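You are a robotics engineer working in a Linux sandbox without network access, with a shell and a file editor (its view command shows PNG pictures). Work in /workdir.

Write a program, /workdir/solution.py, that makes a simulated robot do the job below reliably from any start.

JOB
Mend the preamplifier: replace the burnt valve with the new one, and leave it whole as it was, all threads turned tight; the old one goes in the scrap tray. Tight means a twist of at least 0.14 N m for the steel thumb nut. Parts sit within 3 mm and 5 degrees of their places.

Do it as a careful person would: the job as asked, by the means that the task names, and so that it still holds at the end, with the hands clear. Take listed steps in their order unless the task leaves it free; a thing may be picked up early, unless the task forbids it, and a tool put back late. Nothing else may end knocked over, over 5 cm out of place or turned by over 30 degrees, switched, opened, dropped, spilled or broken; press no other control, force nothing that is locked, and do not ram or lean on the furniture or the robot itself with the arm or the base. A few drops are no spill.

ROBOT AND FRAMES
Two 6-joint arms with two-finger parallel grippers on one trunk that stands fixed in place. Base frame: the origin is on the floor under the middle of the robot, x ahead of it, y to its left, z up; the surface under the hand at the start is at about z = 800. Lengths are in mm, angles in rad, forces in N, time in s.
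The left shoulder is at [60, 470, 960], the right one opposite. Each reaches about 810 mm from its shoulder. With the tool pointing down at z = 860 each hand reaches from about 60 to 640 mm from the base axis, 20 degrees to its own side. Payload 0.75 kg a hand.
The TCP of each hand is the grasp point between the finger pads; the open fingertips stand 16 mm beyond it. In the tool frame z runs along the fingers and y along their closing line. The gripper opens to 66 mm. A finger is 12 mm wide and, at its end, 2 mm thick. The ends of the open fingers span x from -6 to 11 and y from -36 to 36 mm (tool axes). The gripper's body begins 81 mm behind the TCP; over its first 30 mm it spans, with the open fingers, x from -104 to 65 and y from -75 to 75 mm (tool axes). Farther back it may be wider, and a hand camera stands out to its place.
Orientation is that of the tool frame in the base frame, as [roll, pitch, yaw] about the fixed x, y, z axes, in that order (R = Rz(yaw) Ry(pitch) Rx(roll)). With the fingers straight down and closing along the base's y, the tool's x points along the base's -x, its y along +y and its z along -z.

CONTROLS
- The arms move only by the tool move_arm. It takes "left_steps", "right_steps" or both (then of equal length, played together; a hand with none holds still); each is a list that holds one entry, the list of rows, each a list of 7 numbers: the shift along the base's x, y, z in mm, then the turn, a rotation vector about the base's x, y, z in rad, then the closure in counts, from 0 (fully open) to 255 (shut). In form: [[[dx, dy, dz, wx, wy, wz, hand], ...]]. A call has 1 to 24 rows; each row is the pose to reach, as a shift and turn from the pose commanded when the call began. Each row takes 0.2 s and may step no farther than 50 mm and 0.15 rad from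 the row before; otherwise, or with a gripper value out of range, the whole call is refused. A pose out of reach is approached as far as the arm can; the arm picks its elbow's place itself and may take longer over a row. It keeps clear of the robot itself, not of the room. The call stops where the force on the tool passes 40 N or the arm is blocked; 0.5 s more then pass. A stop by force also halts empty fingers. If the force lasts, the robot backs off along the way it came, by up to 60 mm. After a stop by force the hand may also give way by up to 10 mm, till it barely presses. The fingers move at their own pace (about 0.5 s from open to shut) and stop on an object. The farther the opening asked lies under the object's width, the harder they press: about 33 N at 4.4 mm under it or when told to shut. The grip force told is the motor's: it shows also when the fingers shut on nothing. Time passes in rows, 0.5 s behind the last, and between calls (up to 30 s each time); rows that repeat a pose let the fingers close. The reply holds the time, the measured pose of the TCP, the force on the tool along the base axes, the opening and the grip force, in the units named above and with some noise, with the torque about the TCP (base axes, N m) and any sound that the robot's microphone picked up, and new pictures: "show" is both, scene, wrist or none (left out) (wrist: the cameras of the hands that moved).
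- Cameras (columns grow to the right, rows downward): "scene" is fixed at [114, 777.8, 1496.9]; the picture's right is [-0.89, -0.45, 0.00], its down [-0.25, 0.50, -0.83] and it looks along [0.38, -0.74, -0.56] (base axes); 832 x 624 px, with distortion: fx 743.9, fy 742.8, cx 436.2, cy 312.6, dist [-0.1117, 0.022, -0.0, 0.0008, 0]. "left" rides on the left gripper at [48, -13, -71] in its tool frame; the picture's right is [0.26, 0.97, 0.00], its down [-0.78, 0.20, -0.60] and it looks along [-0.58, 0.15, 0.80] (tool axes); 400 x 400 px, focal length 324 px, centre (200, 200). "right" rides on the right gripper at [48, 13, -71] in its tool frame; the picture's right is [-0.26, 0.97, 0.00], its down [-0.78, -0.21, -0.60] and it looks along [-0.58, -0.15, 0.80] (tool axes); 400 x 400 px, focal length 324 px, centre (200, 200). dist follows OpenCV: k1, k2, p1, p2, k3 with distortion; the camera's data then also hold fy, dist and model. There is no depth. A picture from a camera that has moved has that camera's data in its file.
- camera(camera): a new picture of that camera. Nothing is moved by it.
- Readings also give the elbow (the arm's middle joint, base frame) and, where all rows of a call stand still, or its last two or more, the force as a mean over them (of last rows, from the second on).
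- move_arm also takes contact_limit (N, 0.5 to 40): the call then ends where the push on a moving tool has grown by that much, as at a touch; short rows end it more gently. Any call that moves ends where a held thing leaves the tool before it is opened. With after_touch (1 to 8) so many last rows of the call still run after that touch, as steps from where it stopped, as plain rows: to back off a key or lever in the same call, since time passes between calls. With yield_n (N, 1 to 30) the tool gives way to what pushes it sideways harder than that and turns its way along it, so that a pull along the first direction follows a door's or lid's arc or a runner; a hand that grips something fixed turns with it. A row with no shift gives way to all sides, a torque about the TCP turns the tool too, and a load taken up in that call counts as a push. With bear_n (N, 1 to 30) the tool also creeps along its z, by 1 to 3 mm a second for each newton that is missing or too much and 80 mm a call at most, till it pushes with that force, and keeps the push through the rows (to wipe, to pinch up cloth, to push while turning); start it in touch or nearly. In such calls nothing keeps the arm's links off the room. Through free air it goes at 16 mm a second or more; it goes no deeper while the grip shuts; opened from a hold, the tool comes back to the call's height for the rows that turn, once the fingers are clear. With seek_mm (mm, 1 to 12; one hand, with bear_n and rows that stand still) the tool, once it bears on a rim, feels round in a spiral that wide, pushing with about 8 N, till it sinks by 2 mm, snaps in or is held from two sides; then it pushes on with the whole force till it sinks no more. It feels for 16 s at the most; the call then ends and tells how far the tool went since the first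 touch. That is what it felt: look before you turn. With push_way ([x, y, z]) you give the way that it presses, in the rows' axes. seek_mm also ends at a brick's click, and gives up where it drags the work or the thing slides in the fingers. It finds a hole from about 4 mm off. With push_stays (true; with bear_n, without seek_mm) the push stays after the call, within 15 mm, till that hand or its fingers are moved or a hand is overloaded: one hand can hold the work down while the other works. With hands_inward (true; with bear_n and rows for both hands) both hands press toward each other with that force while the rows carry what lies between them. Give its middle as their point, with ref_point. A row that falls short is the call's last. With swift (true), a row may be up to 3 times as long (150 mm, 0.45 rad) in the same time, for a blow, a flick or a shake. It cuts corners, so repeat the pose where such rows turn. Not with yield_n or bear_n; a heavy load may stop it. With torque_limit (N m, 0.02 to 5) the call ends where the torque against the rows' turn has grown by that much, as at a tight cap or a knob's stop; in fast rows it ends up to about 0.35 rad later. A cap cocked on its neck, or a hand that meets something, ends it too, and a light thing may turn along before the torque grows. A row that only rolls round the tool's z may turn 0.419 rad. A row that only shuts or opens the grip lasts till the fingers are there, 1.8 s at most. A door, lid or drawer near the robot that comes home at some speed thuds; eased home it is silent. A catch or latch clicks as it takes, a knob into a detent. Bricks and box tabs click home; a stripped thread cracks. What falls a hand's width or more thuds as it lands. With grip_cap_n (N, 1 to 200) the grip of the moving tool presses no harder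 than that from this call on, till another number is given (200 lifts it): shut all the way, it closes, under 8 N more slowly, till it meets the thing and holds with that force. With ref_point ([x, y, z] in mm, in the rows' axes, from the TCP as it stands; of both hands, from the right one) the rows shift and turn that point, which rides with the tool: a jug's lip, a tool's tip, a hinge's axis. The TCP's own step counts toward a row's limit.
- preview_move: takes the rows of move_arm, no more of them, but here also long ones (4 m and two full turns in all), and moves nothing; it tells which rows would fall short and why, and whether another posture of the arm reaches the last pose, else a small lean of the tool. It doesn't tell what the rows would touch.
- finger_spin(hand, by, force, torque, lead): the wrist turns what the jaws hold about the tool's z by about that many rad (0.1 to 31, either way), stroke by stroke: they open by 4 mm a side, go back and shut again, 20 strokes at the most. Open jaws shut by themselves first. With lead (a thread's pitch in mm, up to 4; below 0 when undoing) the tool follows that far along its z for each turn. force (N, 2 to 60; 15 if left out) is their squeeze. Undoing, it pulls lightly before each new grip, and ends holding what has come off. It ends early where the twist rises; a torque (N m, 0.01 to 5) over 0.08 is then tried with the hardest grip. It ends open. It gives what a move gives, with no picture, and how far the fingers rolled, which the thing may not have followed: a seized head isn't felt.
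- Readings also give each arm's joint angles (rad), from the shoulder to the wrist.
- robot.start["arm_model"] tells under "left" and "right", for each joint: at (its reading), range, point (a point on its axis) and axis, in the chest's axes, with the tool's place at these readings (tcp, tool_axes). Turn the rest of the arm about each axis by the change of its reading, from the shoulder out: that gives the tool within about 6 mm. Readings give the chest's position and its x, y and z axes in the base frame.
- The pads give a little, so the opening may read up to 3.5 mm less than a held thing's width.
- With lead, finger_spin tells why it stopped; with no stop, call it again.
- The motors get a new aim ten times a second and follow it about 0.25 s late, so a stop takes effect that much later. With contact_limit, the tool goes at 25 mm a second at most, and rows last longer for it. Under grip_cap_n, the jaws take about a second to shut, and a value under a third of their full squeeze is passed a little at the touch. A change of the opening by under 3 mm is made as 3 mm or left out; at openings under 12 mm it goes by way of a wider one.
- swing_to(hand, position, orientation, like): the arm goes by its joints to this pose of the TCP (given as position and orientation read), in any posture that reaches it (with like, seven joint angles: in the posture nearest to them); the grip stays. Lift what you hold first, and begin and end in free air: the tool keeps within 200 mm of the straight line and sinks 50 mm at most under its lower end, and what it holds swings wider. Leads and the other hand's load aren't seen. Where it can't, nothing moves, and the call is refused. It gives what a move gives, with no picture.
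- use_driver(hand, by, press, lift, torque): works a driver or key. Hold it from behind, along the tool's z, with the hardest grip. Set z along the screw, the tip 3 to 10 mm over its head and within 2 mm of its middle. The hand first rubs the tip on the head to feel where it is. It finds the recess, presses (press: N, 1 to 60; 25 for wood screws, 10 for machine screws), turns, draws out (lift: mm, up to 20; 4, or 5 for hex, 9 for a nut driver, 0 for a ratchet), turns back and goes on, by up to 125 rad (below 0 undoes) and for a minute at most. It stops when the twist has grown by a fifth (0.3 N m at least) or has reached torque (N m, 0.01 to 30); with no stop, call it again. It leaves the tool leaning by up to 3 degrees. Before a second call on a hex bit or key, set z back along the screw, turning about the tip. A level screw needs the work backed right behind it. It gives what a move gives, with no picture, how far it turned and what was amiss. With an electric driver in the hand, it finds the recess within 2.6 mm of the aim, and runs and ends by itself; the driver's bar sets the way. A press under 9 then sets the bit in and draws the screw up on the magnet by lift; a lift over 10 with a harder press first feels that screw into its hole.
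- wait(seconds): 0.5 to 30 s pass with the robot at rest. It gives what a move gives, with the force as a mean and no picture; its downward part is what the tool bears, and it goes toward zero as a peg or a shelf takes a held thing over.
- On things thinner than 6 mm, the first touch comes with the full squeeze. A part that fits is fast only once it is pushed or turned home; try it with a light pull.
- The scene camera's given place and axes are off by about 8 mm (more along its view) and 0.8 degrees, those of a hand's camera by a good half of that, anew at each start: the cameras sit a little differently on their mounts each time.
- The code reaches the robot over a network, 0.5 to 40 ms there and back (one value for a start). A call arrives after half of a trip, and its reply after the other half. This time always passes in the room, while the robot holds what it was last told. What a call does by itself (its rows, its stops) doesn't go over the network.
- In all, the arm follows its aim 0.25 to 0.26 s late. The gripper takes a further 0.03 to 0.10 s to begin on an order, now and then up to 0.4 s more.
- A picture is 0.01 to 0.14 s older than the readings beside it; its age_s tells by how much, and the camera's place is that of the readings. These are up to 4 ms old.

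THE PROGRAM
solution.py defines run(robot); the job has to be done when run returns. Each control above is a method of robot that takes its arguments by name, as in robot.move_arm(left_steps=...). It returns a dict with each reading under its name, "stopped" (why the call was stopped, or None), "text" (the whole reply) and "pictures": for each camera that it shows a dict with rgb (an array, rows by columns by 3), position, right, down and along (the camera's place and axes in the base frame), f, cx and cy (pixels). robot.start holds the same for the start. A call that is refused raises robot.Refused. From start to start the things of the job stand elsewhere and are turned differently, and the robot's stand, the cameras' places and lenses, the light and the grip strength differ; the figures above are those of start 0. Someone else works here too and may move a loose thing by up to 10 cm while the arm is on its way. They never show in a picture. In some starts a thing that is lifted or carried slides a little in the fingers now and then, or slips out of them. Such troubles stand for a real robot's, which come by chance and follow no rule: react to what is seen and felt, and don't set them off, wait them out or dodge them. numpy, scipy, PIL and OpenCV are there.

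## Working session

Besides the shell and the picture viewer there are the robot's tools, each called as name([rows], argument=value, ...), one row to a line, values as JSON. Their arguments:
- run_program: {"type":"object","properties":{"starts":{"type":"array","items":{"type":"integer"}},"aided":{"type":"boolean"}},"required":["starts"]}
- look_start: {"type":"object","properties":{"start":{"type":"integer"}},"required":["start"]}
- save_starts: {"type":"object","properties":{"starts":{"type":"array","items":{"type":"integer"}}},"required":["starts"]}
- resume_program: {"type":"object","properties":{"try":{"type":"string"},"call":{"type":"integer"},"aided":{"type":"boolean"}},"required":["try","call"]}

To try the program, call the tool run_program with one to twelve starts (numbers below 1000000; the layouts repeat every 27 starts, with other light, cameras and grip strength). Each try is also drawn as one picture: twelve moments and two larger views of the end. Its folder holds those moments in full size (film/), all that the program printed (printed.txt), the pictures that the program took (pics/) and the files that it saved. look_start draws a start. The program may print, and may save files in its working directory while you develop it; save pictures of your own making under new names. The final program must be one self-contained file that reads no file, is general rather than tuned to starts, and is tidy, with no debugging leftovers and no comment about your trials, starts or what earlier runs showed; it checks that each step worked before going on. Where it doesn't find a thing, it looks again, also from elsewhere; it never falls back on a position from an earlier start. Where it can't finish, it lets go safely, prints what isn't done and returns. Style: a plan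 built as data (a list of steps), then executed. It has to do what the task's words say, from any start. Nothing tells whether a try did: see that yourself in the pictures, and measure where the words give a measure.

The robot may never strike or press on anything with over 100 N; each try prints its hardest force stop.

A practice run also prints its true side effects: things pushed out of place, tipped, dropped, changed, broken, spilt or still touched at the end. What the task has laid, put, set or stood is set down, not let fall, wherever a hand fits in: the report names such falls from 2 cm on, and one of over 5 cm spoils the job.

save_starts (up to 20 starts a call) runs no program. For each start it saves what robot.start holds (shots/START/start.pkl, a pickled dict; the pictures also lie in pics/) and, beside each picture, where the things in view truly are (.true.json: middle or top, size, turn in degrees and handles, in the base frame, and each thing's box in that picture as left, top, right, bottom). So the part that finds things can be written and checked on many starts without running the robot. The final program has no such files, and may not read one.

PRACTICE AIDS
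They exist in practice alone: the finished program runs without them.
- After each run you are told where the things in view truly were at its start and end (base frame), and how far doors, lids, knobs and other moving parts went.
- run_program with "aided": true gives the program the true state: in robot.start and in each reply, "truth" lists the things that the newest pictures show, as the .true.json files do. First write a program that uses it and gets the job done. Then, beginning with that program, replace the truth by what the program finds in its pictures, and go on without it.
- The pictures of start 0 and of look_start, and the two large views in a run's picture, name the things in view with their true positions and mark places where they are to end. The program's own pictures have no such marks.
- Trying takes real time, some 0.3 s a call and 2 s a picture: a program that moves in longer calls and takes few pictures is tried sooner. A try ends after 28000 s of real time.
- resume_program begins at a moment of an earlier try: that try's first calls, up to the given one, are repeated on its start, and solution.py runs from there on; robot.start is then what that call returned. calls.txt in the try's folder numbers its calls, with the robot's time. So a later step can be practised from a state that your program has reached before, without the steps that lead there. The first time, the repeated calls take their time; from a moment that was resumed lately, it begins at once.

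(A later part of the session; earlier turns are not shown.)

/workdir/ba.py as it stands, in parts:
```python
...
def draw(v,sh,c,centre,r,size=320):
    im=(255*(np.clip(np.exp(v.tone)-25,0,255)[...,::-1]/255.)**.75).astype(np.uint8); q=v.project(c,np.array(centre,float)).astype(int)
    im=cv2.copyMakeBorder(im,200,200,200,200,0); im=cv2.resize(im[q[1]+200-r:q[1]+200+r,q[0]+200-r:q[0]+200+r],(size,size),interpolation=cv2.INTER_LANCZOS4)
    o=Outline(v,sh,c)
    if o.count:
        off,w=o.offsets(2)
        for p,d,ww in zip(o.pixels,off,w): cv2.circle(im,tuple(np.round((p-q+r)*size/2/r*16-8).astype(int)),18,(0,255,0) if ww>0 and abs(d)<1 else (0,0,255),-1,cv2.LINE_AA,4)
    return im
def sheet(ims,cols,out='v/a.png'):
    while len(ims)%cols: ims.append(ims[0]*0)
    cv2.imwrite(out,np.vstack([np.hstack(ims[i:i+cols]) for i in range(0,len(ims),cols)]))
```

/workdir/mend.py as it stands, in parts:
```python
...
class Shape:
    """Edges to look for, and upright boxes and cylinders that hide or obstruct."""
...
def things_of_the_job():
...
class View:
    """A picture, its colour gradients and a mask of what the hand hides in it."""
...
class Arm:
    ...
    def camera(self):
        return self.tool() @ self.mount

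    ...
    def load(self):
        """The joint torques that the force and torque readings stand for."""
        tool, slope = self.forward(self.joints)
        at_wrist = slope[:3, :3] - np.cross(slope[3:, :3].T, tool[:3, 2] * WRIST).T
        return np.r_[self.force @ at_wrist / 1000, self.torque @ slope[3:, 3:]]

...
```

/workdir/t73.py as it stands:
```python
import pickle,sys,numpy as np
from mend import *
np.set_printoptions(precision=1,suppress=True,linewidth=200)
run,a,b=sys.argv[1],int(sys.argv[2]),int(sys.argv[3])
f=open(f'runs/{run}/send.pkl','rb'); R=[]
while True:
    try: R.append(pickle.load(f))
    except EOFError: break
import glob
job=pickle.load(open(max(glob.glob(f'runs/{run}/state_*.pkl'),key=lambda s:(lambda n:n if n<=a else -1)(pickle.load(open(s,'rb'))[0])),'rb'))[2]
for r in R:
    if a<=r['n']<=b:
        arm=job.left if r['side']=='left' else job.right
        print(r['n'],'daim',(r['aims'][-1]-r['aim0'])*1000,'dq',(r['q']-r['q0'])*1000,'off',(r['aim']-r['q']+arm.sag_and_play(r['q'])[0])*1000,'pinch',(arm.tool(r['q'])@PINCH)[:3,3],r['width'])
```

```bash
cd /workdir && awk '$1>=382 && $1<=416' runs/041_start13/trace.txt | cut -c1-190; python3 t73.py 041_start13 385 392 2>&1 | tail -9; cat > t75.py <<'E'
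import pickle,sys,numpy as np,cv2,glob
from mend import *
from ba import draw,sheet
T=things_of_the_job()
def get(f):
    d=pickle.load(open(f,'rb')); v=View(d['pic']); v.hidden=np.unpackbits(d['hidden'])[:160000].reshape(400,400).copy(); return d,v,T[d['name']]
if __name__=='__main__':
    ims=[]
    for a in sys.argv[1:]:
        run,ns=a.split(':')
        for n in ns.split(','):
            ext='pklB' if n.endswith('B') else 'pkl'; d,v,p=get(f'runs/{run}/ov/{int(n.rstrip("Br")):04d}.{ext}'); eye=inv(d['frame'])@d['cam']; c=(0,0,p.kind.height/2)
            r=int(324/norm(eye[:3,3]-c)*max(20,p.kind.height*.65))
            ims.append(draw(v,Shape() if n.endswith('r') else p.shape,eye,c,r,260))
    sheet(ims,min(5,len(ims)))
E
python3 t75.py 038_start18:107r,109r,112r,116r,134r 041_start13:489r,492r,495r,328r,382r
```

```text
 382   601   sight left 0.8 233 [-0. -0.  0. -0. -0. -0.] at [  1.9  89.7 982.8]
 382   601   thing 0.55 85 [ 0.  -0.   0.1  0.  -0.   0. ] mid [  0.1  90.3 953. ] lean 0 
 384   604   trim [-0.4  0.1  3.1 -0.2 -0.1 -0.1] -> [ 0.1 -0.2  0.2 -0.1  0.1 -0.1] 1 True
 385   604   take left nut left pinch [  0.1  90.  957.3] yaw -26 tilt 0 [ 5.2 -1.3  1.4] 30.7 [([486.0, 255.0, 954.0], 12.0, 0), ([385.0, 415.0, 822.0], -4.0, 0)]
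 388   610    ! stopped in row 8 (left hand): the held thing left the tool; the commanded pose is now the measured one
 388   610   roll 3.142 STOP  [  4.6  94.3 957.7] [ 6.4 -3.9  1.7] twist 0.01 0.0 q6 0.515
 388   610 MISHAP stopped in row 8 (left hand): the held thing left the tool; the commanded pose is now the measured one
 393   615   sight left 0.76 436 [ 7.  -2.8  0.1 -0.  -0.  -4.1] at [ -23.4   -9.9 1055. ]
 395   618   sight left 0.71 333 [ 0.  -0.1 -0.   0.   0.  -0. ] at [   1.9   87.6 1019.7]
 395   618   thing 0.59 84 [-0.8 -0.6  0.2  0.  -0.   0. ] mid [ -0.7  89.8 953.2] lean 0 
 397   620   sight left 0.79 231 [-0.  -0.2 -0.   0.  -0.  -0. ] at [  2.4  87.3 982.9]
 397   620   thing 0.61 84 [-0.1  0.1  0.3 -0.   0.   0. ] mid [ -0.8  89.9 953.5] lean 0 
 399   622   trim [ 1.2 -1.3 -0.8 -0.1 -0.5 -0.1] -> [ 0.2 -0.   0.6  0.1 -0.1 -0.1] 2 True
 407   631   trim [ 0.7 -0.1  3.   0.1 -0.1 -0.1] -> [-0.3  0.6 -0.3  0.2  0.1 -0.1] 7 True
 408   632   take left nut left pinch [ -1.1  90.4 957.7] yaw -31 tilt 0 [ 8.9 -4.4  2.6] 30.7 [([472.0, 260.0, 954.0], 22.0, 0), ([385.0, 415.0, 822.0], -4.0, 0)]
 411   637   roll 3.142   [  1.2  91.  959.7] [ 4.7 -2.5  5.3] twist -0.03 20.7 q6 1.562
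 412   638   shut left nut left pinch [  1.   91.1 959.7] yaw 56 tilt 0 [2.4 0.1 3.4] 20.7 
 413   639   pull 8 [  2.   90.9 962.8] [ 1.7 -0.5 -6.6] 20.7 lifting 7.4
 414   640   pull 10 [  2.   90.8 964.7] [ 2.7 -1.5 -5.8] 20.7 lifting 7.2
 415   640   pull 12 [  2.8  90.4 969.2] [ 1.7 -1.  -5.9] 20.7 lifting 6.8
 415   640   unscrew left nut left pinch [  2.8  90.4 969.2] yaw 56 tilt 1 [ 1.7 -1.  -5.9] 20.7 
 416   642   lift left nut left pinch [  2.   91.4 980.2] yaw 56 tilt 1 [ 2.7 -1.3 -6. ] 20.7 
385 daim [ -0.  -11.8  -0.8  -0.    1.5  -0.3] dq [ 0.2  1.9 -0.   0.4  0.1  1.1] off [ 0.2 -1.8  0.5 -0.1 -0.4 -0.8] pinch [ 14.1  84.4 957.9] 30.7
386 daim [    0.      0.      0.     18.4    17.4 -1622.6] dq [   -0.5    -0.5    -0.1    18.5    17.6 -1616.5] off [ 1.  -1.2 -0.7 -0.8  0.3 -5.6] pinch [ 13.   84.1 958.2] 30.7
387 daim [-1.   1.2 -4.9 -7.2 -0.3  5.6] dq [ 0.3  0.4 -0.2 -4.9  0.6 -2.6] off [-0.6  0.  -4.7 -2.8 -0.9  2.2] pinch [ 13.4  84.9 958.1] 30.7
388 daim [   0.6    7.6    9.5  -32.5    1.  3142.1] dq [  -8.1    0.4   -1.4  -28.7  -25.3 2083.9] off [-1.8 -3.9  4.2  1.6 -2.9 -1. ] pinch [ 18.9  88.4 958.3] 0.0
389 daim [ 1.8  3.9 -4.2 -1.6  2.9  1. ] dq [-0.1  0.5 -0.7  0.1  3.8  0.4] off [-0.5  2.8 -5.8  0.8  3.1 -1. ] pinch [ 18.4  88.7 958.3] 0.0
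390 daim [0. 0. 0. 0. 0. 0.] dq [-0.1 -0.2  0.2 -0.   0.1 -0. ] off [-0.6  2.2 -5.4  1.   3.1 -0.4] pinch [ 18.3  88.8 958.3] 12.0
391 daim [  -0.6    3.9 -201.1   -0.3  206.7   -3.4] dq [  -0.2   -6.5 -188.3   -1.6  199.8   -3.5] off [ -0.4  11.  -14.    1.9   7.4  -0.9] pinch [  17.6   89.6 1017.8] 12.0
392 daim [ 210.2  154.1 -356.9   13.6  218.1   -9.9] dq [ 210.5  163.2 -371.9    9.8  229.    -8.5] off [-1.1  4.5 -0.8  3.  -1.5 -1.4] pinch [ -25.5   -9.2 1046.5] 12.0
```

View /workdir/v/a.png

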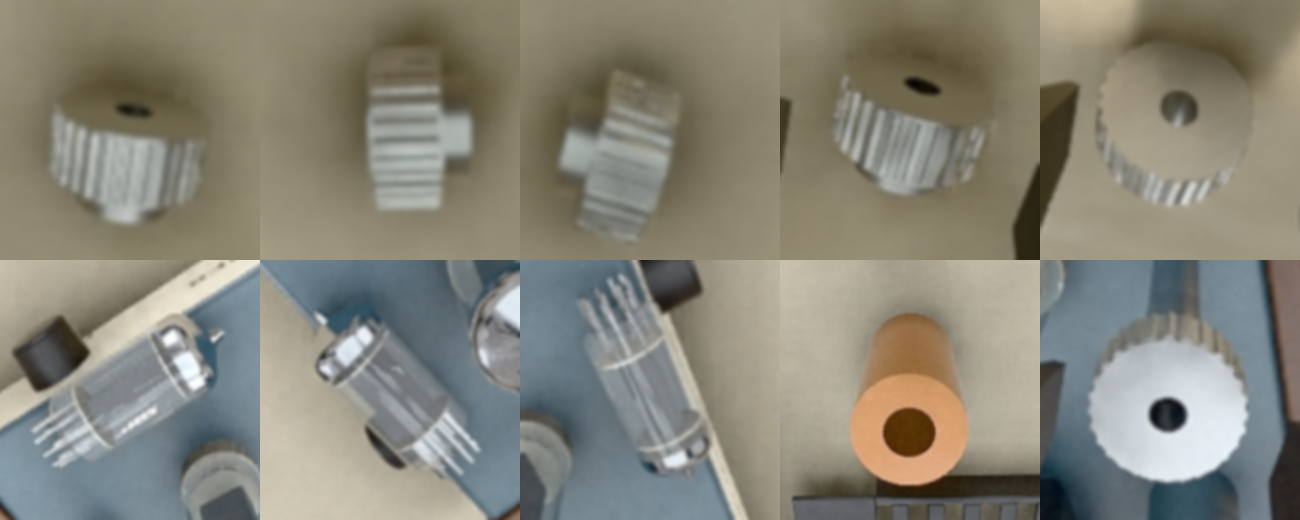

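```bash
cd /workdir && sed -n '1,2p;386,389p' runs/041_start13/calls.txt | cut -c1-100; wc -l runs/041_start13/calls.txt; cat > solution.py <<'F'
import numpy as np
def run(robot):
    def show(tag,r):
        t=robot.camera(camera='left')['truth']
        print(tag,r['left_position'],r['left_contact_force'],r['left_ft_torque'][2],r['left_grip_width'],r.get('stopped'),[(x['name'][:5],x['centre'],x['yaw'],x['tilt']) for x in t if x['name'] in('steel thumb nut','preamplifier chassis') and x['centre'][2]>850])
    show('start',robot.start)
    show('shut',robot.move_arm(left_steps=[[[0,0,-1.5,0,0,0,255]]*3]))
    for k in range(5):
        show(k,robot.move_arm(left_steps=[[[0,0,0,0,0,.3,255],[0,0,0,0,0,.6,255]]],swift=True,ref_point=[0,0,0]))
F
```

```text
1 1.2 s move_arm
2 1.2 s camera
386 606.0 s move_arm
387 607.2 s move_arm
388 609.6 s move_arm
389 610.5 s move_arm
630 runs/041_start13/calls.txt
```

resume_program(try="041_start13", call=387, aided=true)

```text
start 13: the program ran to its end; ended at 613 s after 13 calls; force stops 0; side effects: guard nut is still touched; picture: runs/042_start13/film.png
truly, at the start (base frame, mm): valve guard middle [490.0, 165.0, 933.0], turned -90.0 degrees; tall valve middle [490.0, 215.0, 898.0], turned -90.0 degrees; tall valve middle [490.0, 115.0, 898.0], turned -90.0 degrees; new valve middle [410.0, -45.0, 846.0], turned 90.0 degrees; screening can middle [490.0, 165.0, 891.0], turned -90.0 degrees; steel thumb nut middle [490.0, 255.0, 949.0], turned -90.0 degrees; steel thumb nut middle [490.0, 75.0, 949.0], turned -90.0 degrees; scrap tray top [504.0, -68.0, 819.0], turned 81.0 degrees; preamplifier chassis middle [514.0, 165.0, 884.0], turned -90.0 degrees; repair board middle [480.0, 195.0,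 813.0], turned -90.0 degrees; scrap tray middle [504.0, -68.0, 828.0], turned 81.0 degrees; preamplifier leaflet middle [739.0, 309.0, 933.0], turned -90.0 degrees
truly, at the end (base frame, mm): valve guard middle [507.0, 415.0, 823.0], turned -91.0 degrees; tall valve middle [486.0, 215.0, 898.0], turned -90.0 degrees; tall valve middle [485.0, 115.0, 898.0], turned -90.0 degrees; screening can middle [438.0, 356.0, 845.0], turned -62.0 degrees; steel thumb nut middle [486.0, 255.0, 954.0], turned 6.0 degrees; steel thumb nut middle [385.0, 415.0, 822.0], turned -4.0 degrees; preamplifier chassis middle [510.0, 165.0, 884.0], turned -90.0 degrees; repair board middle [480.0, 195.0, 813.0], turned -90.0 degrees; preamplifier leaflet middle [739.0, 309.0, 933.0], turned -90.0 degrees; scrap tray middle [504.0, -68.0, 828.0], turned 81.0 degrees; map sheet middle [450.0, -530.0, 800.0], its own corners [[555.0, -381.0, 800.0], [345.0, -381.0, 800.0], [345.0, -678.0, 800.0], [555.0, -678.0, 800.0]], 100% lying open; loan card middle [680.0, 600.0, 801.0], turned -180.0 degrees
start [484.5, 255.5, 967.7] [4.1, -2.5, 1.3] -0.01 30.7 None [('steel', [486.0, 255.0, 954.0], 12.0, 0), ('pream', [510.0, 165.0, 884.0], -90.0, 0)]
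shut [485.3, 255.4, 967.6] [6.7, -2.7, 5.3] -0.02 20.8 None [('steel', [486.0, 255.0, 954.0], 12.0, 0), ('pream', [510.0, 165.0, 884.0], -90.0, 0)]
0 [486.3, 254.1, 967.1] [14.0, -6.4, 6.4] -0.4 20.5 None [('steel', [486.0, 255.0, 954.0], 14.0, 0), ('pream', [510.0, 165.0, 884.0], -90.0, 0)]
1 [487.4, 254.6, 966.4] [14.3, -7.1, 4.4] -0.39 19.6 None [('steel', [486.0, 255.0, 954.0], 14.0, 0), ('pream', [510.0, 165.0, 884.0], -90.0, 0)]
2 [487.8, 256.1, 966.4] [5.2, -1.7, 0.3] -0.05 20.2 None [('steel', [486.0, 255.0, 954.0], 14.0, 0), ('pream', [510.0, 165.0, 884.0], -90.0, 0)]
3 [485.4, 256.4, 966.2] [-1.1, 1.3, 0.0] -0.19 20.9 None [('steel', [486.0, 255.0, 954.0], 14.0, 0), ('pream', [510.0, 165.0, 884.0], -90.0, 0)]
4 [479.1, 248.2, 967.1] [-15.3, 3.7, -2.5] 0.01 14.6 None [('steel', [486.0, 255.0, 954.0], 6.0, 0), ('pream', [510.0, 165.0, 884.0], -90.0, 0)]
```

```bash
cd /workdir; wc -l src/*.py; cat src/10_geometry.py src/20_shapes.py
```

```text
  101 src/10_geometry.py
  288 src/20_shapes.py
  282 src/30_vision.py
  377 src/40_arm.py
  685 src/50_job.py
 1733 total
"""Mend the preamplifier: change its burnt valve and put every part back.

Places are given in the amplifier's frame: the origin is on the floor under the
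middle socket, x runs from the front panel to the back, y to the left, z up (mm).
Each arm learns where it is in that frame from the edges that its camera sees.
"""
from dataclasses import dataclass
from itertools import product

import cv2
import numpy as np
from numpy.linalg import inv, norm, solve
from scipy.linalg import block_diag
from scipy.ndimage import gaussian_filter1d, maximum_filter1d
from scipy.spatial.transform import Rotation

PLAN = [
    ("find_work", "amplifier"),
    ("take_off", "left nut"),
    ("take_off", "right nut"),
    ("take_off", "guard"),
    ("take_off", "can"),
    ("scrap", "burnt valve"),
    ("put_on", "new valve"),
    ("put_on", "can"),
    ("put_on", "guard"),
    ("put_on", "left nut"),
    ("put_on", "right nut"),
    ("inspect", "amplifier"),
]
ATTEMPTS = 6
DEG = np.pi / 180
YAWS = np.arange(-180, 180, 15) * DEG


class Mishap(Exception):
    """A step did not work out; it is begun anew from what can be seen."""


# ---------------------------------------------------------------- poses

def turned(vector):
    return Rotation.from_rotvec(vector).as_matrix()


def pose(position=(0, 0, 0), rotation=np.eye(3)):
    frame = np.eye(4)
    frame[:3, :3], frame[:3, 3] = rotation, position
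    return frame


def upright(x=0, y=0, z=0, yaw=0):
    return pose((x, y, z), turned((0, 0, yaw)))


def raised(frame, by):
    return pose((0, 0, by)) @ frame


def nudged(frame, step):
    """The frame shifted by step[:3] and turned on the spot by step[3:]."""
    return pose(frame[:3, 3] + step[:3], turned(step[3:]) @ frame[:3, :3])


def between(to, start):
    """The step that nudges `start` onto `to`."""
    turn = Rotation.from_matrix(to[:3, :3] @ start[:3, :3].T).as_rotvec()
    return np.r_[to[:3, 3] - start[:3, 3], turn]


def about(point, turn):
    rotation = turned(turn)
    return pose(point - rotation @ point, rotation)


def moved(frame, points):
    return np.asarray(points) @ frame[:3, :3].T + frame[:3, 3]


def unit(vectors):
    return vectors / np.maximum(norm(vectors, axis=-1, keepdims=True), 1e-9)


def heading(vector):
    return np.arctan2(vector[1], vector[0])


def lean_of(frame):
    return np.arccos(np.clip(frame[2, 2], -1, 1))


def slopes(function, size, step=1e-5):
    """The Jacobian of a function at zero."""
    origin = function(np.zeros(size))
    return np.stack([(function(step * way) - origin) / step for way in np.eye(size)], -1)


def spread(*sigmas):
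    return np.diag(np.concatenate([np.atleast_1d(sigma) for sigma in sigmas]) ** 2.0)


# ---------------------------------------------------------------- shapes

TABLE, BOARD = 800.0, 815.0
ANY = np.zeros(3)
BLUER = np.array([-1, 0, 1]) / np.sqrt(2)
LIGHTER = np.ones(3) / np.sqrt(3)


class Shape:
    """Edges to look for, and upright boxes and cylinders that hide or obstruct."""

    def __init__(self):
        self.edges = np.zeros((0, 9))       # point, direction, change of colour across it
        self.boxes = np.zeros((0, 6))       # low corner, high corner
        self.cylinders = np.zeros((0, 6))   # x, y, radius, bottom, top, points on each flank
        self.domes = np.zeros((0, 5))       # x, y, z of the base, radius, height

    def add(self, points, ways, change):
        rows = np.hstack(np.broadcast_arrays(points, ways, change))
        self.edges = np.vstack([self.edges, rows])

    def line(self, start, end, count, change=ANY):
        start, end = np.array(start, float), np.array(end, float)
        parts = (np.arange(count)[:, None] + 0.5) / count
        self.add(start + parts * (end - start), unit(end - start), change)

    def ring(self, x, y, z, radius, count=40, change=ANY):
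        angles = np.arange(count) * 2 * np.pi / count
        out = np.c_[np.cos(angles), np.sin(angles), 0 * angles]
        self.add((x, y, z) + radius * out, np.cross((0, 0, 1), out), change)

    def box(self, xs, ys, zs):
        self.boxes = np.vstack([self.boxes, np.sort([xs, ys, zs]).T.ravel()])

    def cylinder(self, x, y, radius, bottom, top, flank=0):
        self.cylinders = np.vstack([self.cylinders, (x, y, radius, bottom, top, flank)])

    def dome(self, x, y, z, radius, height):
        self.domes = np.vstack([self.domes, (x, y, z, radius, height)])

    def include(self, other, frame):
        """Add another shape that stands square to this one."""
        self.add(moved(frame, other.edges[:, :3]), other.edges[:, 3:6] @ frame[:3, :3].T, other.edges[:, 6:])
        for box in other.boxes:
            self.box(*moved(frame, box.reshape(2, 3)).T)
        for x, y, radius, bottom, top, flank in other.cylinders:
            x, y, z = moved(frame, (x, y, 0))
            self.cylinder(x, y, radius, bottom + z, top + z, flank)
        for dome in other.domes:
            self.dome(*moved(frame, dome[:3]), *dome[3:])
        return self

    def edges_from(self, eye):
        """The edges, with the outlines of cylinders and domes as seen from the eye."""
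        seen = Shape()
        for x, y, radius, bottom, top, count in self.cylinders[self.cylinders[:, 5] > 0]:
            way = eye[:2] - (x, y)
            half = np.arccos(min(1, radius / max(norm(way), 1e-6)))
            for angle in (heading(way) - half, heading(way) + half):
                spot = (x + radius * np.cos(angle), y + radius * np.sin(angle))
                seen.line((*spot, bottom), (*spot, top), int(count))
        angles = (np.arange(20)[:, None] + 0.5) * np.pi / 20
        for *centre, radius, height in self.domes:
            scale = np.array([radius, radius, height])
            way = (eye - centre) / scale
            sight, depth = unit(way), 1 / max(norm(way), 1.01)
            aside = unit(np.cross((1e-6, 0, 1), sight))
            halves = ((np.cross(aside, (0, 0, 1)), 0), (np.cross(sight, aside), depth))   # near base, far limb
            for out, inset in halves:
                arc = inset * sight + np.sqrt(1 - inset ** 2) * (np.cos(angles) * aside + np.sin(angles) * out)
                seen.add(centre + scale * arc, unit(scale * (np.cos(angles) * out - np.sin(angles) * aside)), ANY)
        return np.vstack([self.edges, seen.edges])

    def hides(self, points, eye, slack=0.25):
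        """Which points have a solid between them and the eye."""
        start, ray = points[:, None], (eye - points)[:, None] + 1e-9
        near = (self.boxes[:, :3] + slack - start) / ray
        far = (self.boxes[:, 3:] - slack - start) / ray
        enter, leave = np.minimum(near, far).max(-1), np.maximum(near, far).min(-1)
        hidden = (np.maximum(enter, 0) < np.minimum(leave, 1)).any(1)
        offset = start[..., :2] - self.cylinders[:, :2]
        a, b = (ray[..., :2] ** 2).sum(-1), (offset * ray[..., :2]).sum(-1)
        c = (offset ** 2).sum(-1) - (self.cylinders[:, 2] - slack) ** 2
        root = np.sqrt(np.maximum(b * b - a * c, 0))
        near = (self.cylinders[:, 3] + slack - start[..., 2]) / ray[..., 2]
        far = (self.cylinders[:, 4] - slack - start[..., 2]) / ray[..., 2]
        enter = np.maximum((-b - root) / a, np.minimum(near, far))
        leave = np.minimum((-b + root) / a, np.maximum(near, far))
        return hidden | (np.maximum(enter, 0) < np.minimum(leave, 1)).any(1)

    def gaps(self, points):
        """How near each point is to each solid, or to the space under it."""
        flat, z = points[:, None, :2], points[:, None, 2]
        beside = np.maximum(self.boxes[:, :2] - flat, flat - self.boxes[:, 3:5])
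        aside = np.hstack([norm(np.maximum(beside, 0), axis=-1),
                           norm(flat - self.cylinders[:, :2], axis=-1) - self.cylinders[:, 2]])
        above = z - np.r_[self.boxes[:, 5], self.cylinders[:, 4]]
        return np.hypot(np.maximum(aside, 0), np.maximum(above, 0))

    def tops(self, points):
        """The height of the highest box under each point."""
        flat = points[:, None, :2]
        over = ((flat > self.boxes[:, :2] - 4) & (flat < self.boxes[:, 3:5] + 4)).all(-1)
        return np.where(over, self.boxes[:, 5], -np.inf).max(1, initial=-np.inf)


def chassis_shape():
    shape, plate, cheek = Shape(), 859.4, 860.5
    shape.box((-44, 105), (-110, 110), (BOARD, plate))
    shape.line((-44, 110, plate), (-44, -110, plate), 90, BLUER)
    shape.line((105, -110, plate), (105, 110, plate), 70, BLUER)
    shape.box((61, 102), (-42, 42), (plate, 909))                       # transformer
    shape.cylinder(0, 0, 11.65, plate, 866.7)                           # socket
    shape.ring(0, 0, 866.7, 11.65)
    shape.ring(0, 0, 866.7, 6.45, 30)
    for side in (-1, 1):
        inner, outer = 110 * side, 119.8 * side
        shape.box((-46, 106.5), (inner, outer), (BOARD, cheek))         # wooden cheek
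        shape.line((-44, inner, cheek), (105, inner, cheek), 60, -side * BLUER)
        shape.line((-46, outer, cheek), (106.5, outer, cheek), 60)
        shape.line((-46, outer, BOARD), (106.5, outer, BOARD), 30)
        for x, y in ((-46, inner), (-46, outer), (106.5, outer)):
            shape.line((x, y, BOARD + 3), (x, y, cheek - 2), 14)
        shape.box((-57, -44), (66 * side, 86 * side), (829, 849))       # knob
        shape.cylinder(80.5, 78 * side, 13.3, plate, 901.8)             # capacitor
        shape.ring(80.5, 78 * side, 901.8, 13.3, 32)
        shape.cylinder(0, 90 * side, 4.6, plate, 940, 20)               # post and its stud
        shape.cylinder(0, 90 * side, 2.5, 940, 953)
        for radius, top in ((10.7, 922), (8, 929), (4, 933)):           # tall valve
            shape.cylinder(0, 50 * side, radius, plate, top)
    return shape


def guard_shape():
    shape, top = Shape(), 16.8
    for side in (-1, 1):
        shape.box((75 * side, 105 * side), (-25.9, 25.9), (top - 1.5, top))
        shape.box((-75, 75), (23 * side, 26 * side), (0.5, top))
        shape.line((105 * side, -25.9, top), (105 * side, 25.9, top), 20)
        shape.line((75 * side, -23, top), (75 * side, 23, top), 16)
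        shape.line((-105, 25.9 * side, top), (105, 25.9 * side, top), 64)
        shape.line((-75, 26 * side, 0.5), (75, 26 * side, 0.5), 50)
    for x in 13.2 * np.arange(-5, 6):
        shape.box((x - 3, x + 3), (-23, 23), (15.5, 17))
        for side in (-3, 3):
            shape.line((x + side, -23, 17), (x + side, 23, 17), 5)
    return shape


def nut_shape():
    shape = Shape()
    shape.cylinder(0, 0, 10.8, 4, 14, 5)
    shape.ring(0, 0, 14, 10.8)
    shape.ring(0, 0, 4, 10.9)
    shape.ring(0, 0, 14, 2.65, 14)
    return shape


def can_shape():
    shape = Shape()
    shape.cylinder(0, 0, 14.2, 0, 60, 16)
    shape.ring(0, 0, 60, 14.2)
    shape.ring(0, 0, 60, 5.9, 20)
    shape.ring(0, 0, 0, 14.2)
    return shape


def valve_shape(clear):
    shape = Shape()
    shape.ring(0, 0, 8.9, 10.25, 24)                # foot of the glass
    shape.dome(0, 0, 43.2, 10.1, 6.2)
    shape.cylinder(0, 0, 1.4, 48, 53, 3)            # pip
    shape.ring(0, 0, 53, 1, 8)
    if clear:
        shape.cylinder(0, 0, 10.1, 39.6, 43.2, 3)   # silvered cap
        shape.cylinder(0, 0, 5, 15, 40)             # electrodes between two mica discs
        shape.cylinder(0, 0, 8, 15, 15.5)
        shape.ring(0, 0, 15.35, 9.06, 40)
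        shape.ring(0, 0, 36.4, 8.72, 36)
    else:
        shape.cylinder(0, 0, 10.15, 8.9, 43.2, 14)
    return shape


def holder_shape():
    shape = Shape()
    shape.cylinder(0, 0, 19.9, 0, 12)
    shape.ring(0, 0, 12, 19.9, 60)
    shape.ring(0, 0, 0, 19.9, 60)
    return shape


def tray_shape():
    shape = Shape()
    for side in (-1, 1):
        shape.box((52 * side, 55 * side), (-42.5, 42.5), (0, 26))
        shape.box((-55, 55), (39.5 * side, 42.5 * side), (0, 26))
    return shape


def stand_shape():
    shape = Shape()
    shape.box((-400, 215), (-900, 900), (0, 840))       # with the berth that the robot gives it
    return shape


def bench_shape():
    shape = Shape()
    shape.box((-155, 135), (-310, 370), (TABLE, BOARD))
    shape.box((-160, 500), (-900, 900), (0, TABLE))
    shape.box((143, 293), (-50, 380), (TABLE, 1065))    # the leaflet on its stand
    return shape


@dataclass
class Kind:
    """What the hand has to know of a part; heights count from its foot."""
    shape: Shape
    fixing: str     # "thread", "plug" or "rest"
    height: float
    pinch: float    # height at which the pads take it
    width: float    # the gripper's reading when it holds the part
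    opening: float  # the gripper's opening on the way to and from it
    draw: float     # how far it has to move straight up to get clear of its seat
    mouth: float    # height over its seat at which the close fit begins
    sink: float     # how far it sinks into that under a light push, at the least
    rim: float = 0      # how far aside of its seat it can be set down on the rim
    crown: float = 0    # height of the top on which fingertips can press
    round: bool = True


NUT = Kind(nut_shape(), "thread", 14, 12, 20.2, 31, 11, 11, 3, rim=5)
GUARD = Kind(guard_shape(), "rest", 17, 12, 51.2, 66, 13, 12.7, 5, round=False)
CAN = Kind(can_shape(), "plug", 60, 46, 27.1, 44, 55, 7.2, 3, crown=60)
OLD_VALVE = Kind(valve_shape(clear=False), "plug", 53, 34, 19.1, 34, 8, 7.4, 1.3)
NEW_VALVE = Kind(valve_shape(clear=True), "plug", 53, 24, 19.1, 30, 8, 7.4, 1.3, rim=5, crown=51)


@dataclass
class Thing:
    name: str
    shape: Shape
    place: np.ndarray
    state: str = "loose"        # or "mounted", "placed" (not yet fast), "held", "lost", "fallen", "scrapped"
    kind: Kind = None
    seat: np.ndarray = None     # where a part belongs

    def points(self, place=np.eye(4)):
        """Points all over a part, if it were at that place."""
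        rims = [(x + radius * np.cos(angle), y + radius * np.sin(angle), z)
                for x, y, radius, *ends, _ in self.shape.cylinders for z in ends for angle in YAWS[::2]]
        return moved(place, np.vstack([self.shape.edges[::3, :3], *rims, (0, 0, 0)]))

    def middle(self, place):
        return moved(place, (0, 0, self.kind.height / 2))

    def resting(self, x, y, level, yaw=0, lean=0):
        """A part's place with its middle over that point of a level surface."""
        place = upright(x, y, 0, yaw) @ pose(rotation=turned((0, lean, 0))) @ upright(z=-self.kind.height / 2)
        return raised(place, level - self.points(place)[:, 2].min())

    def is_near_seat(self, place):
        return lean_of(place) < 8 * DEG and (np.abs(place[:3, 3] - self.seat[:3, 3]) < (3, 3, 7)).all()

    def flipped(self, place):
        """The place with foot and top changed over."""
        return place @ pose((0, 0, self.kind.height), turned((0, np.pi, 0)))


def things_of_the_job():
    def part(name, kind, seat):
        return Thing(name, kind.shape, seat, "mounted", kind, seat)

    socket = upright(0, 0, 862)
    things = [
        Thing("amplifier", chassis_shape(), upright(), "mounted"),
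        part("left nut", NUT, upright(0, 90, 942)),
        part("right nut", NUT, upright(0, -90, 942)),
        part("guard", GUARD, upright(0, 0, 925, -np.pi / 2)),
        part("can", CAN, upright(0, 0, 861)),
        part("burnt valve", OLD_VALVE, socket),
        Thing("new valve", NEW_VALVE.shape, upright(-80, -210, BOARD + 5), "loose", NEW_VALVE, socket),
        Thing("holder", holder_shape(), upright(-80, -210, BOARD)),
        Thing("bench", bench_shape(), upright()),
    ]
    return {thing.name: thing for thing in things}
```

```bash
cd /workdir; cat src/30_vision.py
```

```text
# ---------------------------------------------------------------- seeing

SURE = 0.55     # share of a shape's edges that a picture must show
RANDOM = np.random.default_rng(0)


def sample(image, pixels):
    grid = (pixels.reshape(len(pixels), -1, 2) - 0.5).astype(np.float32)
    return cv2.remap(image, grid, None, cv2.INTER_LINEAR).reshape(*pixels.shape[:-1], -1)


class View:
    """A picture, its colour gradients and a mask of what the hand hides in it."""

    def __init__(self, picture):
        rgb = np.asarray(picture["rgb"], np.float32)
        self.size = np.array(rgb.shape[1::-1])
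        self.focal, self.centre = picture["f"], np.array([picture["cx"], picture["cy"]])
        u, _, vt = np.linalg.svd(np.array([picture[axis] for axis in ("right", "down", "along")]).T)
        self.told = pose(picture["position"], u @ vt)
        self.tone = np.log(cv2.GaussianBlur(rgb, (0, 0), 0.9) + 25)
        self.gradients = [cv2.Sobel(self.tone, cv2.CV_32F, *way, scale=1 / 8) for way in ((1, 0), (0, 1))]
        self.hidden = np.zeros(rgb.shape[:2], np.uint8)

    def project(self, camera, points):
        local = moved(inv(camera), points)
        return local[..., :2] / np.maximum(local[..., 2:], 1) * self.focal + self.centre

    def on_plane(self, camera, pixels, z):
        """Where the rays through these pixels meet the level plane at height z."""
        rays = np.c_[(pixels - self.centre) / self.focal, np.ones(len(pixels))] @ camera[:3, :3].T
        return camera[:3, 3] + rays * ((z - camera[2, 3]) / np.minimum(rays[:, 2:], -0.05))

    def hide(self, camera, points, margin=5):
        outline = cv2.convexHull(np.clip(self.project(camera, points), -3000, 3000).astype(np.int32))
        cv2.fillConvexPoly(self.hidden, outline, 1)
        cv2.polylines(self.hidden, [outline], True, 1, 2 * margin)

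    def shows(self, pixels, border=3):
        inside = ((pixels > border) & (pixels < self.size - border)).all(-1)
        index = np.clip(pixels, 0, self.size - 1).astype(int)
        return inside & (self.hidden[index[..., 1], index[..., 0]] == 0)

    def contrast(self, pixels, normals, changes):
        """How clearly an edge with that normal and change of colour runs through each pixel."""
        gx, gy = (sample(gradient, pixels) for gradient in self.gradients)
        nx, ny = normals[..., :1], normals[..., 1:]
        across, along = gx * nx + gy * ny, gy * nx - gx * ny
        strength = np.where(changes.any(-1), (across * changes).sum(-1), norm(across, axis=-1))
        return np.maximum(strength - 0.7 * norm(along, axis=-1), 0)


class Outline:
    """The edges of a shape that a camera can see, as they should lie in its picture."""

    def __init__(self, view, shape, camera):
        edges = shape.edges_from(camera[:3, 3])
        depth = moved(inv(camera), edges[:, :3])[:, 2]
        pixels = view.project(camera, edges[:, :3])
        ways = view.project(camera, edges[:, :3] + edges[:, 3:6]) - pixels
        seen = (depth > 10) & view.shows(pixels) & (norm(ways, axis=1) * depth / view.focal > 0.15)
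        seen[seen] = ~shape.hides(edges[seen, :3], camera[:3, 3])
        self.view, self.camera, self.count = view, camera, int(seen.sum())
        self.points, self.pixels, self.changes = edges[seen, :3], pixels[seen], edges[seen, 6:]
        self.ways = unit(ways[seen])
        self.normals = self.ways[:, ::-1] * (1, -1)

    def offsets(self, reach):
        """How far across each edge the picture has one, and how clear that one is (0 to 1)."""
        steps = np.arange(-reach - 1, reach + 1.01, 0.5)
        normals, changes = self.normals[:, None], self.changes[:, None]
        pixels = self.pixels[:, None] + steps[:, None] * normals
        profile = np.mean([self.view.contrast(pixels + aside * self.ways[:, None], normals, changes)
                           for aside in (-1.2, 0, 1.2)], 0) * self.view.shows(pixels, 1)
        middle = profile[:, 1:-1]
        peaks = (middle >= profile[:, :-2]) & (middle > profile[:, 2:]) & (middle > 0.025)
        merit = peaks * np.sqrt(np.minimum(middle, 0.3)) * np.exp(-0.5 * (steps[1:-1] / (0.6 * reach)) ** 2)
        rows, best = np.arange(self.count), merit.argmax(1)
        before, peak, after = (profile[rows, best + k] for k in range(3))
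        offsets = steps[best + 1] + 0.25 * (before - after) / np.minimum(before - 2 * peak + after, -1e-9)
        found = merit[rows, best] > 0
        return np.where(found, offsets, 0), found * np.minimum(peak / 0.08, 1)

    def sensitivity(self):
        """How the edges move across themselves when the camera is nudged."""
        return slopes(lambda step: (self.view.project(nudged(self.camera, step), self.points)
                                    * self.normals).sum(1), 6)

    def meets(self, pixels, some=slice(None)):
        """How well the edges meet the picture's in each of several layouts (edges, layouts, 2)."""
        met = self.view.contrast(pixels, self.normals[some, None], self.changes[some, None])
        return np.mean(np.minimum(met, 0.1) * self.view.shows(pixels, 1), 0)

    def best_shifts(self, span):
        """Shifts of the whole outline in the picture, those that meet most edges first."""
        steps = np.arange(-span, span + 1, 2.0)
        shifts = np.stack(np.meshgrid(steps, steps), -1).reshape(-1, 2)
        some = slice(None, None, max(1, self.count // 300))
        score = self.meets(self.pixels[some, None] + shifts, some).reshape(len(steps), -1).astype(np.float32)
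        return shifts[summits(cv2.GaussianBlur(score, (0, 0), 0.7), 3)]

    def best_nudge(self, prior, span=40, size=3000):
        """The nudge of the camera that meets most edges, found by sampling ever more closely."""
        if self.count < 20:
            return np.zeros(6)
        some = slice(None, None, max(1, self.count // 300))
        normals, changes, slope = self.normals[some, None], self.changes[some, None], self.sensitivity()[some]
        pixels = self.pixels[some, None] + np.arange(-span, span + 1.0)[:, None] * normals
        met = np.minimum(self.view.contrast(pixels, normals, changes), 0.1) * self.view.shows(pixels, 1)
        met *= 1 + changes.any(-1)
        cloud = RANDOM.multivariate_normal(np.zeros(6), inv(prior + slope.T @ slope / len(slope) / 12 ** 2), size)
        for blur in np.geomspace(5, 1, 7):
            soft = gaussian_filter1d(maximum_filter1d(met, int(blur) | 1), 0.7 * blur)
            soft -= soft.mean(1, keepdims=True)
            soft[:, [0, -1]] = 0
            columns = np.clip(np.rint(slope @ cloud.T) + span, 0, 2 * span).astype(int)
            best = cloud[np.argsort(-np.take_along_axis(soft, columns, 1).sum(0))[:size // 15]]
            a, b, c = best[RANDOM.integers(len(best), size=(3, size))]
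            cloud = np.vstack([best, a + 0.35 * (b - c)])
        return best[0]


def summits(score, size):
    """Flat indices of the local maxima of a map, the highest first."""
    index = np.flatnonzero(score == cv2.dilate(score, np.ones((size, size))))
    return index[np.argsort(-score.ravel()[index])]


@dataclass
class Fit:
    frame: np.ndarray
    information: np.ndarray = None
    support: float = 0.0    # share of the expected edges that the picture shows
    count: int = 0

    def merit(self):
        return self.support * self.count ** 0.25


def align(outlines, guess, prior, reaches, start):
    """Move the camera till the outlines that it should see lie on the pictures' edges."""
    fit = Fit(start)
    for reach in reaches:
        seen = [outline for outline in outlines(fit.frame) if outline.count >= 8]
        if not seen:
            return Fit(guess)
        offsets, weights = np.hstack([outline.offsets(reach) for outline in seen])
        slope = np.vstack([outline.sensitivity() for outline in seen])
        step, astray = np.zeros(6), between(fit.frame, guess)
        for _ in range(5):
            trust = 0.25 * weights / (1 + ((offsets - slope @ step) / (0.25 * reach)) ** 2) ** 2
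            information = slope.T @ (trust[:, None] * slope)
            step = solve(information + prior, slope.T @ (trust * offsets) - prior @ astray)
        support = np.mean(weights * (np.abs(offsets - slope @ step) < 1))
        fit = Fit(nudged(fit.frame, step), information, support, len(offsets))
    return fit


def fit_camera(view, shape, guess, prior, span):
    """The camera's pose in the shape's frame, sought up to `span` pixels from the guess."""
    def outlines(camera):
        return [Outline(view, shape, camera)]

    fits, outline = [Fit(guess)], Outline(view, shape, guess)
    for right, down in outline.best_shifts(span)[:1 + span // 20] if outline.count >= 20 else ():
        start = nudged(guess, np.r_[0, 0, 0, guess[:3, :3] @ (down, -right, 0) * 0.85 / view.focal])
        fits.append(align(outlines, guess, prior, (8, 6, 5, 4, 3, 2, 2) if span > 20 else (5, 4, 3, 2, 2), start))
        for _ in range(2 if span > 30 else 0):
            start = nudged(start, Outline(view, shape, start).best_nudge(prior))
            fits.append(align(outlines, guess, prior, (6, 4, 3, 2, 2), start))
            start = max(fits, key=Fit.merit).frame
    return max(fits, key=Fit.merit)


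def camera_prior(eye, doubt):
    """What is known of the camera in a thing's frame, given the covariance of the thing's pose."""
    lever = np.eye(6)
    lever[:3, 3:] = -np.cross(np.eye(3), eye[:3, 3])
    return inv(lever @ doubt @ lever.T)


def fit_part(view, part, camera, guess, span, rise=1.5, tilt=0.3 * DEG):
    """A part's pose near the guess, whose height and tilt may be off by about that much."""
    eye, rotation = inv(guess) @ camera, guess[:3, :3]
    turn = (0.1 if part.kind.round else 5) * DEG
    doubt = block_diag(rotation.T @ spread(8, 8, rise) @ rotation, spread(tilt, tilt, turn))
    fit = fit_camera(view, part.shape, eye, camera_prior(eye, doubt), span)
    return Fit(camera @ inv(fit.frame), None, fit.support, fit.count)


def likely_places(view, part, camera, attitudes, ground):
    """The places where a part, in one of the attitudes on a point of the ground, would explain most edges."""
    angles = np.arange(12) * np.pi / 12
    pixels = np.stack(np.meshgrid(*map(np.arange, view.size)), -1) + 0.5
    maps = [np.minimum(view.contrast(pixels, np.array([np.cos(angle), np.sin(angle)]), ANY), 0.1)
            * view.shows(pixels) for angle in angles]
    maps = np.array([cv2.dilate(layer, np.ones((4, 4))) for layer in maps])
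    tiles, found = np.unique(ground // 50, axis=0, return_inverse=True)[1].ravel(), []
    for points in (ground[tiles == tile] for tile in range(tiles.max(initial=-1) + 1)):
        middle = points.mean(0)
        for attitude in attitudes:
            outline = Outline(view, part.shape, inv(pose(middle) @ attitude) @ camera)
            if outline.count >= 25:
                some = slice(None, None, 1 + outline.count // 70)
                edges = view.project(camera, moved(attitude, outline.points[some])[:, None] + points)
                columns, rows = np.clip(edges, 0, view.size - 1).astype(int).transpose(2, 0, 1)
                layers = np.rint(heading(outline.normals[some].T) * 12 / np.pi).astype(int) % 12
                met = maps[layers[:, None], rows, columns].mean(0) * outline.count ** 0.1
                found.append((met.max(), pose(points[met.argmax()]) @ attitude))
    places = []
    for _, place in sorted(found, key=lambda scored: -scored[0])[:300]:
        if sum(norm(part.middle(place) - part.middle(other)) < 15 for other in places) < 4:
            places.append(place)
    return places[:24]


def fit_slide(view, shape, camera, guess):
    """A gripped thing's pose, which may have slid and swung between the pads since the guess."""
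    eye = inv(guess) @ camera
    outline = Outline(view, shape, eye)
    if outline.count < 15:
        return Fit(guess)
    grid = np.array(list(product(np.arange(-4, 4.1, 0.4), np.arange(-9, 7.1, 0.5), np.arange(-10, 10.1, 1.25) * DEG)))
    shifts, swings = np.insert(grid[:, :2], 1, 0, axis=1), turned(grid[:, 2:] * (0, 1, 0))
    some = slice(None, None, max(1, outline.count // 100))
    met = outline.meets(view.project(eye, np.einsum("kij,nj->nki", swings, outline.points[some]) + shifts), some)
    oddness = norm(grid / (3, 4, 4 * DEG), axis=1)
    prior = camera_prior(eye, spread(2, 0.25, 3, 0.4 * DEG, 3 * DEG, 0.3 * DEG))
    fits = []
    for index in [oddness.argmin(), *np.argsort(0.06 * met.max() * oddness - met)[:6]]:
        start = inv(pose(shifts[index], swings[index])) @ eye
        fit = align(lambda at: [Outline(view, shape, at)], eye, prior, (3, 2, 2, 1.5), start)
        fits.append((fit.support - 0.05 * oddness[index], fit))
    fit = max(fits, key=lambda scored: scored[0])[1]
    return Fit(camera @ inv(fit.frame), None, fit.support, fit.count)


def blue_patches(view, camera):
    """Places that would put the amplifier's blue top plate where the picture is blue."""
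    xs, ys = np.arange(100, 800, 10.0), np.arange(-500, 600, 10.0)
    plane = np.stack(np.broadcast_arrays(xs[:, None], ys, 859.0), -1)
    pixels = view.project(camera, plane)
    tone = sample(view.tone, pixels)
    blueness = tone[..., 2] - tone[..., 0]
    seen = view.shows(pixels)
    blue = seen * np.clip((blueness - np.median(blueness[seen]) - 0.22) / 0.15, 0, 1)
    footprint, front_strip = np.full((25, 29), -0.7), np.zeros((25, 29))
    footprint[8:, 3:-3], front_strip[8:12, 3:-3] = 0.2, 1
    score = sum(cv2.filter2D(layer, -1, pattern, borderType=cv2.BORDER_CONSTANT)
                for layer, pattern in ((blue, footprint), (1.5 * blue - 0.5 * seen, front_strip)))
    return [upright(*plane.reshape(-1, 3)[index, :2]) for index in summits(score, 7)[:3]]


def is_red(tone):
    return tone[..., 0] - tone[..., 1:].max(-1) > 0.42


def share_covered(view, camera, tray):
    """How much of the tray's red floor is covered by something."""
    floor = np.array(list(product(range(-44, 45, 2), range(-32, 33, 2), [10])))
    pixels = view.project(camera, moved(tray.place, floor))
    return np.mean(~is_red(sample(view.tone, pixels[view.shows(pixels)])))


def red_tray(view, camera):
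    """The place of the largest red patch, and whether it has the tray's outline; or None."""
    red = is_red(view.tone) & (view.hidden == 0)
    red = cv2.morphologyEx(red.astype(np.uint8), cv2.MORPH_OPEN, np.ones((3, 3)))
    patches = []
    for contour in cv2.findContours(red, cv2.RETR_EXTERNAL, cv2.CHAIN_APPROX_NONE)[0]:
        rim = view.on_plane(camera, contour[:, 0] + 0.5, BOARD + 22)[:, :2].astype(np.float32)
        (x, y), sides, angle = cv2.minAreaRect(rim)
        if 1500 < cv2.contourArea(rim) < 16000 and np.hypot(x, y) < 550:
            whole = np.abs(np.sort(sides) - (89, 114)).max() < 13
            yaw = (angle + 90 * (sides[0] < sides[1])) * DEG
            patches.append((whole, cv2.contourArea(rim), upright(x, y, BOARD, yaw)))
    if not patches:
        return None, False
    whole, _, place = max(patches, key=lambda patch: patch[:2])
    return place, whole
```

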